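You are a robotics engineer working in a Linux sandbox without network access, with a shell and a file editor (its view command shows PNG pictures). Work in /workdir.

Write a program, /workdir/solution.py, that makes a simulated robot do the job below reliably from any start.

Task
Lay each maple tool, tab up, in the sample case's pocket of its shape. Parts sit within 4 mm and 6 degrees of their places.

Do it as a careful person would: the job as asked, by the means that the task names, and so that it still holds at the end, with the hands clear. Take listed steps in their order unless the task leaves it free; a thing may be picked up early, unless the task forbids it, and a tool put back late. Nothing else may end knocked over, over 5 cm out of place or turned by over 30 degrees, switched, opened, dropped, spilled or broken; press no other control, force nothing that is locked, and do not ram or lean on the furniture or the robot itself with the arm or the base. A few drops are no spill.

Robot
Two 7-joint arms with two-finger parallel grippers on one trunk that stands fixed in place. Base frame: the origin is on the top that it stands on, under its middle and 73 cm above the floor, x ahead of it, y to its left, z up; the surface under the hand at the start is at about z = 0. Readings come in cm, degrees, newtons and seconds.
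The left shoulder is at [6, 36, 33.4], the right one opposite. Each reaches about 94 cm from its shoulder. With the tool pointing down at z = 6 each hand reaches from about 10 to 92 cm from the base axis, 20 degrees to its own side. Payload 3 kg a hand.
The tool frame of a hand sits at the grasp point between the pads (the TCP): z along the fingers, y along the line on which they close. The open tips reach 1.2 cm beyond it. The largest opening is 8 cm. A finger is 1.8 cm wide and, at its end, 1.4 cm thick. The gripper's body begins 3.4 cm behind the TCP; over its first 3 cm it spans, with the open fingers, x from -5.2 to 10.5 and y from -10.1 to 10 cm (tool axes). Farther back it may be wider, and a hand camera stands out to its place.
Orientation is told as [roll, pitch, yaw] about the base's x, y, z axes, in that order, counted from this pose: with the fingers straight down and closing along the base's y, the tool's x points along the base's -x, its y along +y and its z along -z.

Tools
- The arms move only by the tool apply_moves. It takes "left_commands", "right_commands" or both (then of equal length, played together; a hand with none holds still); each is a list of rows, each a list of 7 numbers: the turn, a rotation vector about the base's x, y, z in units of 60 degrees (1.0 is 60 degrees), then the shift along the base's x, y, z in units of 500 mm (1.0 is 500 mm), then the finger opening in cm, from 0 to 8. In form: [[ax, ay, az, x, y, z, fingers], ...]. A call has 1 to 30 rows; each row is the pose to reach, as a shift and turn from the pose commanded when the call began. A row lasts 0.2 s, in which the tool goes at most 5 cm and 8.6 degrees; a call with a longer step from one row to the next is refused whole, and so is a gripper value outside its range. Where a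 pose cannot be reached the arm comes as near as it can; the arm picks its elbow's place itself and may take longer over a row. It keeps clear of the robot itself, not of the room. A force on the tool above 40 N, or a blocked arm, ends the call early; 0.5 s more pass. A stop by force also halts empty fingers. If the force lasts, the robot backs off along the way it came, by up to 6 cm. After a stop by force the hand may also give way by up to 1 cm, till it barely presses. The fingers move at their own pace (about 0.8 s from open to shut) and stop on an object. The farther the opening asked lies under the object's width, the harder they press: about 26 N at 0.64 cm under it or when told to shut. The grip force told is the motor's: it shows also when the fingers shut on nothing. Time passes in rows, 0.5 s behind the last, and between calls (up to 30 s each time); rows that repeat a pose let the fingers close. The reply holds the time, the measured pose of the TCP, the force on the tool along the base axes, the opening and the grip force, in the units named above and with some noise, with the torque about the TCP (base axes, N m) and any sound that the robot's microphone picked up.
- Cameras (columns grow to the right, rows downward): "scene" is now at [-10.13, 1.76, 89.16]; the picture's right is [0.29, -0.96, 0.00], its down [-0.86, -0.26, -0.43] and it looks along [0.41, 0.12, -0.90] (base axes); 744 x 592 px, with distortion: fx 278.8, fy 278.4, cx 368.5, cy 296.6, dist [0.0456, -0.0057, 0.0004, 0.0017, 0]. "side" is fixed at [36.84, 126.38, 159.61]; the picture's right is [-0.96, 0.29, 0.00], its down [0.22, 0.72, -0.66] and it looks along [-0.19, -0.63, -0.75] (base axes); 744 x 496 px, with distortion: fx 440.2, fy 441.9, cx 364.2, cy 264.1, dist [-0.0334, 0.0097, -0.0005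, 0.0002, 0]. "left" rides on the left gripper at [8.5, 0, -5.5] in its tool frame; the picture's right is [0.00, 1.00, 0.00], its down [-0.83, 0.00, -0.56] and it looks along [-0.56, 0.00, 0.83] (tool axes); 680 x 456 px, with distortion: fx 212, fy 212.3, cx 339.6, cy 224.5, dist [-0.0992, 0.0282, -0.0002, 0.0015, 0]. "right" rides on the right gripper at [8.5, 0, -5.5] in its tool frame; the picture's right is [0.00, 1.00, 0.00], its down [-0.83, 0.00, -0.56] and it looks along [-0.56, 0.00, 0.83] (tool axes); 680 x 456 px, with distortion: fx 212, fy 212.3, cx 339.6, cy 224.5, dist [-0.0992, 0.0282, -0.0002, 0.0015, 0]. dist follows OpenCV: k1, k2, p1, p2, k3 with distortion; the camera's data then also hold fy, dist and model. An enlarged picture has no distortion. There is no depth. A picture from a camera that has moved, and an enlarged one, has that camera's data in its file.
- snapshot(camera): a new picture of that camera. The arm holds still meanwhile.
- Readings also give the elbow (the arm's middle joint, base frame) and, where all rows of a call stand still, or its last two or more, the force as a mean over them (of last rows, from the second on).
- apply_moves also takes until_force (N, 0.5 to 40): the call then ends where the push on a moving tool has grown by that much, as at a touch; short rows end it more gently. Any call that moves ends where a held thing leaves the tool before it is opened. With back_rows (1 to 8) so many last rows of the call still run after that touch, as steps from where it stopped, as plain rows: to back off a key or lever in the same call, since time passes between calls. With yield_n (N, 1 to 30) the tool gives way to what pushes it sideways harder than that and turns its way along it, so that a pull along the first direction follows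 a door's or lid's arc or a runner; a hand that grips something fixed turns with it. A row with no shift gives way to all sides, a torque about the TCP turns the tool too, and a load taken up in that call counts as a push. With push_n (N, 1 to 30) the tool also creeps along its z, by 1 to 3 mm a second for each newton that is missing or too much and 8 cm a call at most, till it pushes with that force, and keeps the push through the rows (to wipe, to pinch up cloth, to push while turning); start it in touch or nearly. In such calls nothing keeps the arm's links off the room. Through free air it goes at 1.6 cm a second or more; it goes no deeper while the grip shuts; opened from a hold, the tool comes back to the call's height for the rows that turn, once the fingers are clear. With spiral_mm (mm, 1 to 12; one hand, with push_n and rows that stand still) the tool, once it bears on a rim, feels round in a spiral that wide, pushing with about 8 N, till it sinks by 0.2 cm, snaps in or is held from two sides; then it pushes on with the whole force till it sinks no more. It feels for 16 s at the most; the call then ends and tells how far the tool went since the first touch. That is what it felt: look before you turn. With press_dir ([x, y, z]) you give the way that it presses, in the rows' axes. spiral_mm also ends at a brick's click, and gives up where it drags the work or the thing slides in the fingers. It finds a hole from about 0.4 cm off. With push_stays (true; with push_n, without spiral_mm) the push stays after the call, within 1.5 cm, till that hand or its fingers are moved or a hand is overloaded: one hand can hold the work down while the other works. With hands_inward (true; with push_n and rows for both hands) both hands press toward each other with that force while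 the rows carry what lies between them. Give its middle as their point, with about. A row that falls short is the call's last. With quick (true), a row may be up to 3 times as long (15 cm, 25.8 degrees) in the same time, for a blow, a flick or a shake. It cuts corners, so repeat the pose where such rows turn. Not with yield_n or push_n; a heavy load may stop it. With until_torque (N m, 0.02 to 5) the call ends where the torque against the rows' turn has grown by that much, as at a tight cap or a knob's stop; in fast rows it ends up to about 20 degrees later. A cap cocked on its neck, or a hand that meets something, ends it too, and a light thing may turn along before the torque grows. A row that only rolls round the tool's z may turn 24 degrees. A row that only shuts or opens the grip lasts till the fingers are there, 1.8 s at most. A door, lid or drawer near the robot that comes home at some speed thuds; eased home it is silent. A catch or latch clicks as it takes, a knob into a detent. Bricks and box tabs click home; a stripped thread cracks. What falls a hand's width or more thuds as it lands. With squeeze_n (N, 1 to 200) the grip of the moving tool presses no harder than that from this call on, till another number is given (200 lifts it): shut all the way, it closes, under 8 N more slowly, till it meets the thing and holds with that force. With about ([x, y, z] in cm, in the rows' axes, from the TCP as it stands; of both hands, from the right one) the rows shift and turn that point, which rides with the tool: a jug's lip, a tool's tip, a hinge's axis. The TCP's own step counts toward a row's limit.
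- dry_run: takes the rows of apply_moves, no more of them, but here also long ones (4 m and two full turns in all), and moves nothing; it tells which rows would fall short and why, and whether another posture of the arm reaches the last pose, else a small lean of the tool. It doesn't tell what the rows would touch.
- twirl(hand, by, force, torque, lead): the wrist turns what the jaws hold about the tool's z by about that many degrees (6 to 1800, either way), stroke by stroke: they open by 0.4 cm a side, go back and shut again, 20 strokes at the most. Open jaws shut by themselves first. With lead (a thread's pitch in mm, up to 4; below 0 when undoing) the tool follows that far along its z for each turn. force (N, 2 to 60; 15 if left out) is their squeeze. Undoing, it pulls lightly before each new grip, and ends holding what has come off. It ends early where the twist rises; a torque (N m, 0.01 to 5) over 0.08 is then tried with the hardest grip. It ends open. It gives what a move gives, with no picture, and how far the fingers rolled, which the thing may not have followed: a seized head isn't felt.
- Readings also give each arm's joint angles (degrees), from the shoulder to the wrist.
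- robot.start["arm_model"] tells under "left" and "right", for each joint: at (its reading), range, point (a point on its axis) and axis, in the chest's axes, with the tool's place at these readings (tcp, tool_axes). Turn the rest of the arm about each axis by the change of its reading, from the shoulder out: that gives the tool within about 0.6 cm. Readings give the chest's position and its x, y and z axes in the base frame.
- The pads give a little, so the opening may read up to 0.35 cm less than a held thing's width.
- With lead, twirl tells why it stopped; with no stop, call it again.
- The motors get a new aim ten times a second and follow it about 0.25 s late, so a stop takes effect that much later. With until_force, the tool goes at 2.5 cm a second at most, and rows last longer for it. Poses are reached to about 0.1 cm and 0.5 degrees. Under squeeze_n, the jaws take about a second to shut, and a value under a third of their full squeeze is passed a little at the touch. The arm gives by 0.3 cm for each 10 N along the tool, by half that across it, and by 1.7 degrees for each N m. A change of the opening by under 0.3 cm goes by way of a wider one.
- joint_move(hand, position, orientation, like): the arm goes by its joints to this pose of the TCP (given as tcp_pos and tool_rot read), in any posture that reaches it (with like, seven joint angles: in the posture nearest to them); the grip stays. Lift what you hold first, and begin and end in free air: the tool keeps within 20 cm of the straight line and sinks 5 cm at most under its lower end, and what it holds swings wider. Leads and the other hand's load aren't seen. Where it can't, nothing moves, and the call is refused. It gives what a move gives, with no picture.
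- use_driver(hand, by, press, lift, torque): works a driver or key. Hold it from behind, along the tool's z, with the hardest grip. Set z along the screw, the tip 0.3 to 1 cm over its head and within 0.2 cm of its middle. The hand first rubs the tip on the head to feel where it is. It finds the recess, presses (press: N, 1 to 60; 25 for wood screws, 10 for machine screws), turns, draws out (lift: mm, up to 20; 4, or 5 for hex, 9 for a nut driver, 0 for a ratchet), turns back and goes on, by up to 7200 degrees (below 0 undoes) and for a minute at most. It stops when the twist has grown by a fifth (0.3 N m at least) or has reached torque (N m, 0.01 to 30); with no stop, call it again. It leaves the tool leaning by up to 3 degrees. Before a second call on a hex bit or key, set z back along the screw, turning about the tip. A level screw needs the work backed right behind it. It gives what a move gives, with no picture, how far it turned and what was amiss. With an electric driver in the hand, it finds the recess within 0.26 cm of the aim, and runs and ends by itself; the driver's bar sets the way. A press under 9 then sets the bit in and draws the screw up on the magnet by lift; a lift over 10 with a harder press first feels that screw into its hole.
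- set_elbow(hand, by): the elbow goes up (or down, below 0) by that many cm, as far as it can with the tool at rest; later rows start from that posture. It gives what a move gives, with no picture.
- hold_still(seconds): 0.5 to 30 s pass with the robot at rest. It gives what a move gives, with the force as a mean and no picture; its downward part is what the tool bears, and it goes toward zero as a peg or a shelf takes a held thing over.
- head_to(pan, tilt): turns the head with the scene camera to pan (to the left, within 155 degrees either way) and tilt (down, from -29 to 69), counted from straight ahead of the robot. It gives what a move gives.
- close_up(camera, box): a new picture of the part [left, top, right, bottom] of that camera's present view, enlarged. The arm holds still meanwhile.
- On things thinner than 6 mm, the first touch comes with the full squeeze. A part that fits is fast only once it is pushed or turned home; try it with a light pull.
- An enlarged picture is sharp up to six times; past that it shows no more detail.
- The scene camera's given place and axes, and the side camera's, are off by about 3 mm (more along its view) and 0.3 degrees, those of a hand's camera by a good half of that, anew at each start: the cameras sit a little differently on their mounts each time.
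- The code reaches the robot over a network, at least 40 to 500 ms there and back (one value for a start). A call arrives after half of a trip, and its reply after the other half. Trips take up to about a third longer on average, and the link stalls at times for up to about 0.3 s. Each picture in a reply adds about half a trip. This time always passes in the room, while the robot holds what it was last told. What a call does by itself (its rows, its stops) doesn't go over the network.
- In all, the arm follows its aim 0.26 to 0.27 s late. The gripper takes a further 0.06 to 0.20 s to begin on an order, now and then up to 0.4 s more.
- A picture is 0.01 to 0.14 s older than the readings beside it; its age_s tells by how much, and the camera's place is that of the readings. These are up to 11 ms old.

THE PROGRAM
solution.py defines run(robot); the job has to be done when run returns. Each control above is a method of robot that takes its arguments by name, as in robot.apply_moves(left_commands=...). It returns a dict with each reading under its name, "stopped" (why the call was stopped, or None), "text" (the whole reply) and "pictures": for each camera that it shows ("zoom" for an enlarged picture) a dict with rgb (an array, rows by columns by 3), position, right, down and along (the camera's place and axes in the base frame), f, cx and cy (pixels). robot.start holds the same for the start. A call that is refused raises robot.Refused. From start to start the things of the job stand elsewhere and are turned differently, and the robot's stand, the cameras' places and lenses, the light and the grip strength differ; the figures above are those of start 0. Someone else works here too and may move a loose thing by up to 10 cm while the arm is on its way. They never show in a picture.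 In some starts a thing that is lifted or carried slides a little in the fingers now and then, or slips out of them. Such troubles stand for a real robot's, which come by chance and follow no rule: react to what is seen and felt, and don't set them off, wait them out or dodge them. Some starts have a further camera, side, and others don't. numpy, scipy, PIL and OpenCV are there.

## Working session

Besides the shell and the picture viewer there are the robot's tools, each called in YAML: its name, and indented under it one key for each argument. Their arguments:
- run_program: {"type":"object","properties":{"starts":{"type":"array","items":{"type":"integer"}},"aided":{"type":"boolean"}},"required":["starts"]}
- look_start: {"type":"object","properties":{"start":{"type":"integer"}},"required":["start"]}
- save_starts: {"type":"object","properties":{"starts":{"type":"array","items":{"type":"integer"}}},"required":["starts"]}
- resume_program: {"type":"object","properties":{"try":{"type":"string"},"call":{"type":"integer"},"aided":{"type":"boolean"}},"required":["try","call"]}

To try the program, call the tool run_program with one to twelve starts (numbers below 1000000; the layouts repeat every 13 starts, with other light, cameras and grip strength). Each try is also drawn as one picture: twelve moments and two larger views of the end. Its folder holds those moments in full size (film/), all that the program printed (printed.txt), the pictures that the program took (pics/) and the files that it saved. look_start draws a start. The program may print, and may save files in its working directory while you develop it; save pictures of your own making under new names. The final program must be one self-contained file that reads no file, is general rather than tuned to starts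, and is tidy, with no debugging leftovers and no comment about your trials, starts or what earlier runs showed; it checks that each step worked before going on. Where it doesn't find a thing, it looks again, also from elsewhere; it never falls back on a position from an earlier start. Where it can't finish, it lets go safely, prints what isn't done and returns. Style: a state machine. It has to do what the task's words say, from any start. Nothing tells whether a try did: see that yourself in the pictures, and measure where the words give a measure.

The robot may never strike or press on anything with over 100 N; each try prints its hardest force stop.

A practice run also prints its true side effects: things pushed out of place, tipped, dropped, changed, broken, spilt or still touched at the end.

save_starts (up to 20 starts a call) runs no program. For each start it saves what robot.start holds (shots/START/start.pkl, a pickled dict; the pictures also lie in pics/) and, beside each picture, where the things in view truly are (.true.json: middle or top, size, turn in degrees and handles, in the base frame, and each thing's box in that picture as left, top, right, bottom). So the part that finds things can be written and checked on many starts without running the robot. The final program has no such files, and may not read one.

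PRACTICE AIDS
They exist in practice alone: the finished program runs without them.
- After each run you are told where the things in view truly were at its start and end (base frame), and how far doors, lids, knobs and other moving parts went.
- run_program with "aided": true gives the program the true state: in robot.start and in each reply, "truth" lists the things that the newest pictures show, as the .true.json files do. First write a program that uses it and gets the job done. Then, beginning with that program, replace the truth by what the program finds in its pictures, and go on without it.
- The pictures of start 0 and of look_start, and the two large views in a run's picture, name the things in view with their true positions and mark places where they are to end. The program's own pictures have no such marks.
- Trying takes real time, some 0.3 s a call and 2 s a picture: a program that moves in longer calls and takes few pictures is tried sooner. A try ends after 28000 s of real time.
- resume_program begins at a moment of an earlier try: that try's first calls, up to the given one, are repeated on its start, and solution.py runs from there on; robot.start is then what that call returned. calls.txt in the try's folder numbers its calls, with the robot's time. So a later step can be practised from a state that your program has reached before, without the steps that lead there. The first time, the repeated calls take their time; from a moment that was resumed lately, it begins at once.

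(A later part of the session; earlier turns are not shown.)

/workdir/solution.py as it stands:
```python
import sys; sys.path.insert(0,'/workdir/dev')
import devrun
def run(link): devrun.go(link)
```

View /workdir/v/b.png

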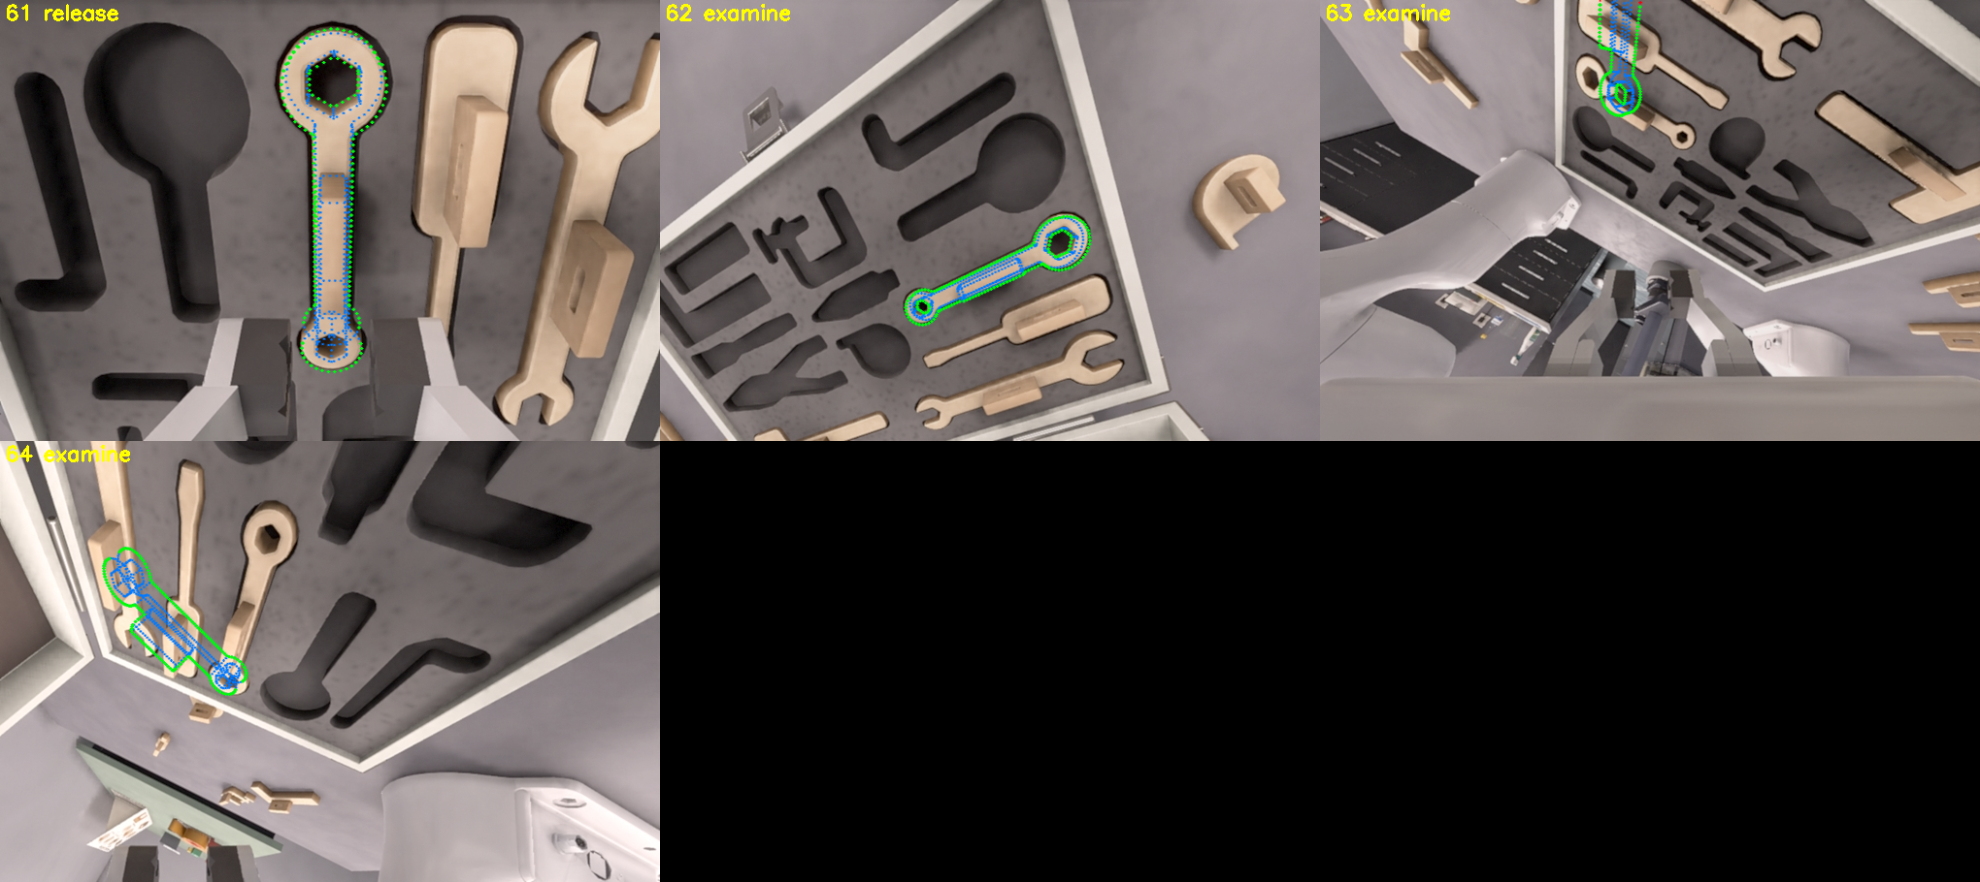

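View /workdir/v/a.png

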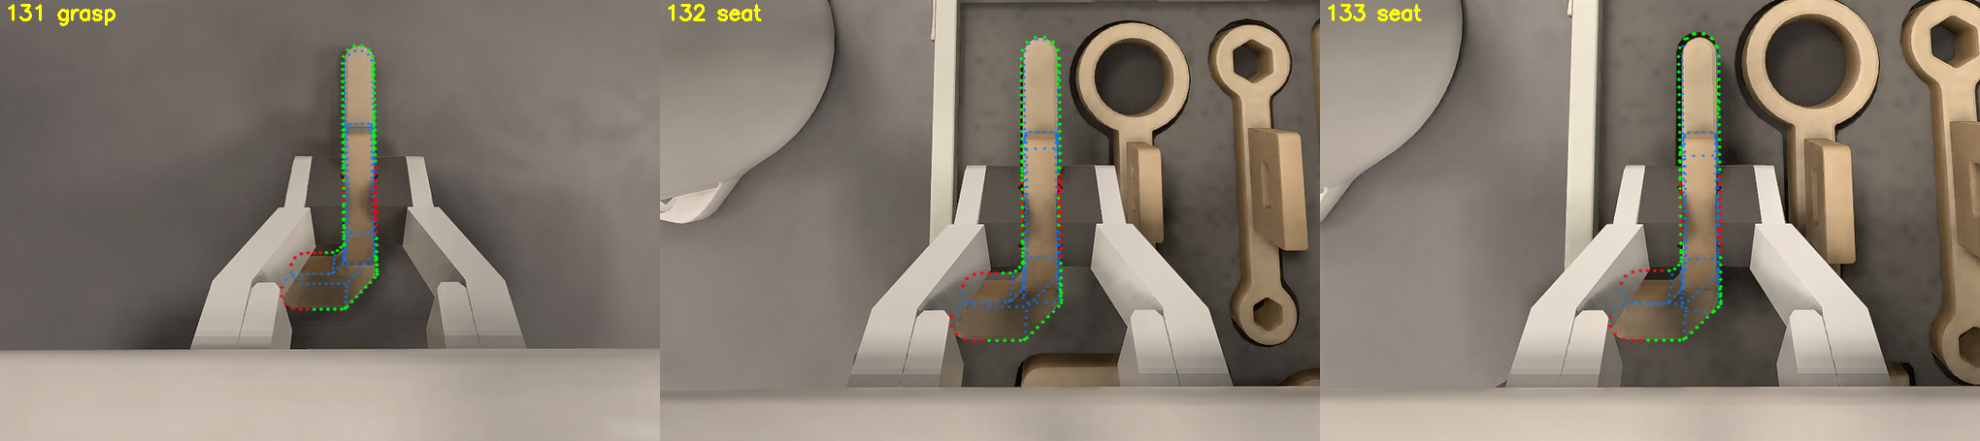

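```bash
cd /workdir; wc -l dev/src/*.py; cat dev/src/00_head.py dev/src/10_shapes.py
```

```text
wc: 'dev/src/*.py': No such file or directory
cat: dev/src/00_head.py: No such file or directory
cat: dev/src/10_shapes.py: No such file or directory
```

```bash
cd /workdir; cat dev/src/20_arm.py dev/src/30_vision.py
```

```text
cat: dev/src/20_arm.py: No such file or directory
cat: dev/src/30_vision.py: No such file or directory
```

```bash
cd /workdir; ls . dev src; wc -l src/*.py; cat dev/build.py; cat src/00_head.py src/10_shapes.py
```

```text
.:
dev
pics
runs
shots
solution.py
src
start0
v

dev:
__pycache__
build.py
calib.pkl
calib.py
cam.py
dbg.py
devrun.py
ed.py
feas.py
g2.py
g3.py
geo.py
hard.py
hard2.py
keep.pkl
kin0.py
lg.py
lib.py
mot.py
outl.py
ov.py
r.txt
r1.txt
r2.txt
selfc.py
slides.py
spy.py
sum.py
t1.py
t2.py
t3.py
t4.py
t5.py
t6.py
t7.py
tabs.py
tbias.py
tcase.py
tfit.py
tleaf.py
tper.py
trec.py

src:
00_head.py
10_shapes.py
20_arm.py
30_vision.py
40_robot.py
45_look.py
50_plan.py
55_scene.py
58_observer.py
60_job.py
  117 src/00_head.py
  163 src/10_shapes.py
  283 src/20_arm.py
  341 src/30_vision.py
  154 src/40_robot.py
   28 src/45_look.py
  333 src/50_plan.py
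   65 src/55_scene.py
  108 src/58_observer.py
  352 src/60_job.py
 1944 total
import glob,sys
def text(): return ''.join(open(f).read() for f in sorted(glob.glob('/workdir/src/*.py')))
if __name__=='__main__':
    open('/workdir/dev/lib.py','w').write(text())
    if len(sys.argv)>1: open('/workdir/solution.py','w').write(text())
"""Lay each maple tool, tab up, in the sample case's pocket of its shape.

Units are cm, degrees and newtons; poses are 4 x 4 matrices in the robot's base frame.
"""
import copy
import itertools
from dataclasses import dataclass, replace

import cv2
import numpy as np
from scipy.ndimage import map_coordinates
from scipy.spatial import ConvexHull, cKDTree
from scipy.spatial.transform import Rotation

HANDS = ("left", "right")
UP = np.array([0.0, 0.0, 1.0])


# ---------------------------------------------------------------- geometry

def shift(x=0.0, y=0.0, z=0.0):
    """The pose shifted by this much; arrays give a stack of poses."""
    steps = np.stack(np.broadcast_arrays(x, y, z), -1)
    pose = np.tile(np.eye(4), steps.shape[:-1] + (1, 1))
    pose[..., :3, 3] = steps
    return pose


def turn(x=0.0, y=0.0, z=0.0):
    """The pose turned by this rotation vector; arrays give a stack of poses."""
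    spins = np.stack(np.broadcast_arrays(x, y, z), -1)
    pose = np.tile(np.eye(4), spins.shape[:-1] + (1, 1))
    pose[..., :3, :3] = Rotation.from_rotvec(spins, degrees=True).as_matrix()
    return pose


def inverse(pose):
    return np.linalg.inv(pose)


def place(pose, points):
    """The points of a frame, seen from where its pose is given; a stack of poses gives a stack of point sets."""
    offsets = pose[:, None, :3, 3] if pose.ndim == 3 else pose[:3, 3]
    return np.asarray(points, float) @ pose[..., :3, :3].swapaxes(-1, -2) + offsets


def unit(vectors):
    return vectors / np.maximum(np.linalg.norm(vectors, axis=-1, keepdims=True), 1e-9)


def rotation_vectors(matrices):
    """Rotation vectors in radians for a stack of rotation matrices."""
    axes = (matrices - matrices.transpose(0, 2, 1))[:, [2, 0, 1], [1, 2, 0]]
    angles = np.arctan2(np.linalg.norm(axes, axis=1), np.trace(matrices, axis1=1, axis2=2) - 1)
    return np.where(angles[:, None] > 3.14159, UP, unit(axes)) * angles[:, None]


def difference(start, end):
    """Shift and rotation vector, along the base's axes, that lead from one pose to another."""
    spin = Rotation.from_matrix(end[:3, :3] @ start[:3, :3].T).as_rotvec(degrees=True)
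    return end[:3, 3] - start[:3, 3], spin


def apart(a, b):
    """Distance and angle between two poses."""
    return tuple(float(np.linalg.norm(part)) for part in difference(a, b))


def nudged(pose, step, spin=(0, 0, 0)):
    """The pose shifted, and turned about its own origin, along the base's axes."""
    result = turn(*spin) @ pose
    result[:3, 3] = pose[:3, 3] + step
    return result


def between(start, end, count):
    """Evenly spaced poses after `start`, up to `end`."""
    step, spin = difference(start, end)
    return [nudged(start, step * t, spin * t) for t in np.arange(1, count + 1) / count]


def heading(pose):
    return float(np.degrees(np.arctan2(pose[1, 0], pose[0, 0])))


def slant(pose):
    """Angle between the pose's z axis and the vertical."""
    return float(np.degrees(np.arccos(np.clip(pose[2, 2], -1, 1))))


FINGERS_DOWN = turn(y=180)


class Box:
    """An obstacle: the space between two corners given in the frame `pose`. A `brown` one can pass for wood."""

    def __init__(self, pose, low, high, brown=False):
        low, high = np.array(low, float), np.array(high, float)
        self.brown = brown
        self.pose = pose @ shift(*(low + high) / 2)
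        self.half = (high - low) / 2
        self.extent = np.abs(self.pose[:3, :3]) @ self.half

    def local(self, points):
        return (points - self.pose[:3, 3]) @ self.pose[:3, :3]

    def distance(self, points):
        beyond = np.abs(self.local(points)) - self.half
        return np.linalg.norm(np.maximum(beyond, 0), axis=-1) + np.minimum(beyond.max(-1), 0)

    def hides(self, eye, points):
        """Which of the points the box hides from the eye."""
        origin = self.local(eye)
        rays = self.local(points) - origin + 1e-9
        a, b = (-self.half - origin) / rays, (self.half - origin) / rays
        enter, leave = np.minimum(a, b).max(-1), np.maximum(a, b).min(-1)
        return (enter < leave) & (enter < 1) & (leave > 0)


# ---------------------------------------------------------------- the tools and the case

BODY_HEIGHT, TAB_TOP, TAB_THICKNESS = 1.5, 3.5, 0.8
FOAM_TOP, POCKET_FLOOR, POCKET_PLAY = 5.75, 4.62, 0.18
POCKET_DEPTH = FOAM_TOP - POCKET_FLOOR
EDGE_SPACING = 0.2


def arc(x, y, radius, first, last, pieces=None):
    pieces = pieces or int(abs(last - first) / 25) + 1
    angles = np.radians(np.linspace(first, last, pieces + 1))
    return list(zip(x + radius * np.cos(angles), y + radius * np.sin(angles)))


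def ring(x, radius, pieces=16):
    return arc(x, 0, radius, 0, 360, pieces)[:-1]


def mirrored(half):
    """The whole outline for the half on the positive side of the x axis."""
    return half + [(x, -y) for x, y in half[::-1] if abs(y) > 1e-6]


def along_outline(loop, spacing):
    """Evenly spaced points on a closed outline, and its direction at each."""
    points, directions = [], []
    for a, b in zip(loop, np.roll(loop, -1, 0)):
        count = max(round(np.linalg.norm(b - a) / spacing), 1)
        points += [a + (b - a) * (k + 0.5) / count for k in range(count)]
        directions += [unit(b - a)] * count
    return np.array(points), np.array(directions)


class Shape:
    """A tool: a flat body with an upright tab along its x axis. Its frame is under the middle of the body.

    Given in mm: its pocket's place in the case, its tab's middle and length, its outline (anticlockwise), its holes."""

    def __init__(self, name, pocket, tab, outline, holes=(), reversible=False):
        self.name = name
        self.seats = [shift(*np.divide(pocket, 10), POCKET_FLOOR) @ turn(z=spin) for spin in (0, 180)[:1 + reversible]]
        self.outline = np.array(outline) / 10
        self.tab = np.array([tab[0] / 10, tab[1] / 10, (BODY_HEIGHT + TAB_TOP) / 2])
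        self.tab_size = np.array([tab[2] / 10, TAB_THICKNESS, TAB_TOP - BODY_HEIGHT])
        self.radius = float(np.linalg.norm(self.outline, axis=1).max())
        self.corners, self.faces, self.walls = np.zeros((0, 3)), [], np.zeros((0, 4), int)
        self.edge_points, self.edge_directions = np.zeros((0, 3)), np.zeros((0, 3))
        self.add_prism([self.outline] + [np.array(hole) / 10 for hole in holes], (0.03, BODY_HEIGHT - 0.03))
        tab_outline = self.tab[:2] + np.array([(1, 1), (-1, 1), (-1, -1), (1, -1)]) * self.tab_size[:2] / 2
        self.add_prism([tab_outline], (BODY_HEIGHT, TAB_TOP - 0.03))
        self.spheres = np.array([(*point, 0.75, 0.7) for point in along_outline(self.outline, 0.1)[0][::14]])

    def pocket_rim(self):
        """Points on the rim of its pocket, and the rim's direction there, in the case's frame."""
        points, directions = along_outline(self.outline, EDGE_SPACING)
        rim = points + POCKET_PLAY * directions[:, ::-1] * [1, -1]
        foam = rim + 0.2 * directions[:, ::-1] * [1, -1]
        clear = np.linalg.norm(foam[:, None] - points, axis=2).min(1) > POCKET_PLAY + 0.18
        return np.c_[np.insert(rim + self.seats[0][:2, 3], 2, FOAM_TOP, 1), np.insert(directions, 2, 0, 1)][clear]

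    def boxes(self, pose, margin=0.0):
        spans = [(np.r_[self.outline.min(0), 0], np.r_[self.outline.max(0), BODY_HEIGHT]),
                 (self.tab - self.tab_size / 2, self.tab + self.tab_size / 2)]
        return [Box(pose, low - margin, high + margin, brown=True) for low, high in spans]

    def sunk(self):
        """What shows of the tool when it lies in its pocket."""
        shape, outline = copy.deepcopy(self), cKDTree(along_outline(self.outline, 0.02)[0])
        for points in (shape.corners, shape.edge_points):
            outer = outline.query(points[:, :2])[0] < 0.03
            points[outer, 2] = np.maximum(points[outer, 2], POCKET_DEPTH - 0.35)
        return shape

    def add_prism(self, loops, heights):
        faces = [[], []]
        for loop in loops:
            points, directions = along_outline(loop, EDGE_SPACING)
            for face, height in zip(faces, heights):
                face.append(len(self.corners) + np.arange(len(loop)))
                self.corners = np.vstack([self.corners, np.insert(loop, 2, height, 1)])
                self.add_edges(np.insert(points, 2, height, 1), np.insert(directions, 2, 0, 1))
            low, high = faces[0][-1], faces[1][-1]
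            self.walls = np.vstack([self.walls, np.c_[low, np.roll(low, 1), np.roll(high, 1), high]])
            sides = unit(np.roll(loop, -1, 0) - loop)
            sharp = loop[(sides * np.roll(sides, 1, 0)).sum(1) < 0.75]
            uprights = np.array([(*corner, z) for corner in sharp for z in np.arange(heights[0] + 0.2, heights[1], 0.3)])
            self.add_edges(uprights.reshape(-1, 3), np.tile(UP, (len(uprights), 1)))
        self.faces += faces

    def add_edges(self, points, directions):
        self.edge_points = np.vstack([self.edge_points, points])
        self.edge_directions = np.vstack([self.edge_directions, directions])


SHAPES = [
    Shape("stubby driver", (-98.2, 50.9), (-26, 0, 39.5), mirrored(
        [(65, 3.7), (56.5, 5.5), (44, 3.6), (2.5, 3.6)] + arc(-4.5, 5.5, 6.5, 10, 90) + arc(-57.5, 4.5, 7.5, 90, 180))),
    Shape("mallet", (89.9, 83.7), (12, 0, 39.5), mirrored(
        arc(63, 23, 4, 0, 90, 2) + arc(39, 23, 4, 90, 180, 2) + [(35, 7)] + arc(-63, 3, 4, 90, 180, 2))),
    Shape("open spanner", (-82.8, 92.8), (0, 0, 39.5), mirrored(
        [(58.5, 0), (62, 6), (76, 6.2)] + arc(63.3, 0, 14.3, 40, 150) + arc(-59.7, 0, 18.7, 22.5, 140)
        + [(-76, 8.8), (-57.5, 8.5), (-52.3, 0)])),
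    Shape("ring spanner", (-99.1, 10.9), (0, 0, 39.5), mirrored(
        arc(51, 0, 11.5, 0, 148) + arc(-47, 0, 15.4, 23, 180)), [ring(-47, 9, 6), ring(51, 6.5, 6)]),
    Shape("pliers", (100, 19.8), (6, 0, 31), mirrored(
        [(63, 2.8), (31.5, 12.3), (15.8, 14.1), (0, 10.4), (-39.5, 21.4), (-63, 21), (-63, 12.2), (-42, 11.3),
         (-17, 0)])),
    Shape("tape measure", (0.3, 30), (-3.6, 0, 26),
          arc(-4.5, 0, 21, 10, 265) + [(25.4, -21), (25.4, -16), (16.8, -15.5)]),
    Shape("magnifier", (-110.1, -39), (14.5, 0, 32.5), mirrored(
        arc(47, 3, 4, 0, 90, 2) + arc(-28, 0, 23, 18, 180)), [ring(-28, 16.5)]),
    Shape("plumb bob", (-3.5, -15.1), (-5.5, 0, 29), mirrored(
        [(36.4, 1.2), (10.4, 9.6), (-23, 9.6), (-26.5, 5.5), (-36.3, 4.7)])),
    Shape("clamp", (4.9, -60.9), (-7, 18.5, 35),
          arc(12.5, 16.5, 8.5, 0, 90) + arc(-26.5, 16.5, 8.5, 90, 180) + arc(-27, -15, 8, 180, 270)
          + [(-24, -23), (-24, 11.5), (9.5, 11.5), (9.5, -11), (-5, -11), (-5, -17), (9.5, -17), (10, -23),
             (16.5, -22.2), (20.5, -17), (29, -17), (29, -25), (35, -25), (35, -3.5), (29, -3.5), (29, -11),
             (21.3, -11)]),
    Shape("dusting brush", (105, -22.2), (-23, 0, 30), mirrored(
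        [(55, 10.3), (33.5, 8.2), (18.4, 8.2), (8, 4.3), (-31.4, 6), (-55, 4.1)])),
    Shape("pocket level", (88.9, -89), (0, 0, 30), mirrored([(38, 10), (-38, 10)]),
          [ring(-27.5, 5.5, 12), ring(27.5, 5.5, 12)], reversible=True),
    Shape("angle key", (-105.3, -86.8), (1.7, 10, 34),
          [(41.4, 5), (31.5, 15.1)] + arc(-36.2, 9.9, 5.2, 90, 270, 6) + [(27.5, 4.7), (31, 1)]
          + arc(36.2, -9.9, 5.2, 180, 360, 6)),
    Shape("try square", (107.9, -70), (13, 17, 39.5), [(50, 27), (-50, 27), (-50, 7), (31, 7), (31, -27), (50, -27)]),
]


# The case's frame is on the table under its middle: x runs along the hinge to the right, y toward the hinge.
CASE_HALF, CASE_HEIGHT, CASE_RIM = np.array([18.0, 13.1]), 6.4, 1.0
LID_HINGE = shift(0, 13.5, 6.5) @ turn(x=-12)
TABLE_LOW, TABLE_HIGH = np.array([-68.0, -40.0]), np.array([68.0, 45.0])

# The leaflet's frame is on the table under the middle of its board's lower edge, with y pointing away from the reader.
LEAFLET_BOARD, LEAFLET_HALF_WIDTH, LEAFLET_LENGTH, LEAFLET_DEPTH = turn(x=-29.5), 21.0, 30.5, 19.3


def case_boxes(case):
    """The foam, the latch, the four walls, the lid and its handle."""
    (x, y), rim = CASE_HALF, CASE_RIM
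    base = [([-x, -y, 0], [x, y, FOAM_TOP]), ([-3, -y - 3.2, 0], [3, -y, 5.8]),
            ([-x, -y, 0], [x, rim - y, CASE_HEIGHT]), ([-x, y - rim, 0], [x, y + 1, CASE_HEIGHT]),
            ([-x, -y, 0], [rim - x, y, CASE_HEIGHT]), ([x - rim, -y, 0], [x, y, CASE_HEIGHT])]
    lid = [([-x, 0, 0], [x, 4.4, 26.8]), ([-5.8, 4.4, 11.6], [5.8, 8.2, 14.2])]
    return [Box(case, *span) for span in base] + [Box(case @ LID_HINGE, *span, brown=True) for span in lid]


def leaflet_boxes(leaflet):
    """The board, the foot and the wedge between them."""
    half, board = LEAFLET_HALF_WIDTH, leaflet @ LEAFLET_BOARD
    return [Box(board, [-half, -0.1, 0], [half, 0.6, LEAFLET_LENGTH], brown=True),
            Box(leaflet, [-half, 0, 0], [half, LEAFLET_DEPTH, 0.6]),
            Box(board, [-14, 0, 0], [14, 7, 28]), Box(leaflet, [-14, 8, 0], [14, LEAFLET_DEPTH, 13])]


def leaflet_rim():
    """Points on the rim of the leaflet's board, and the rim's direction there."""
    half, length = LEAFLET_HALF_WIDTH, LEAFLET_LENGTH
    outline = along_outline(np.array([(-half, 0.2), (-half, length), (half, length), (half, 0.2)]), 0.4)
    return np.hstack([place(LEAFLET_BOARD, np.insert(part, 1, 0, 1)) for part in outline])
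```

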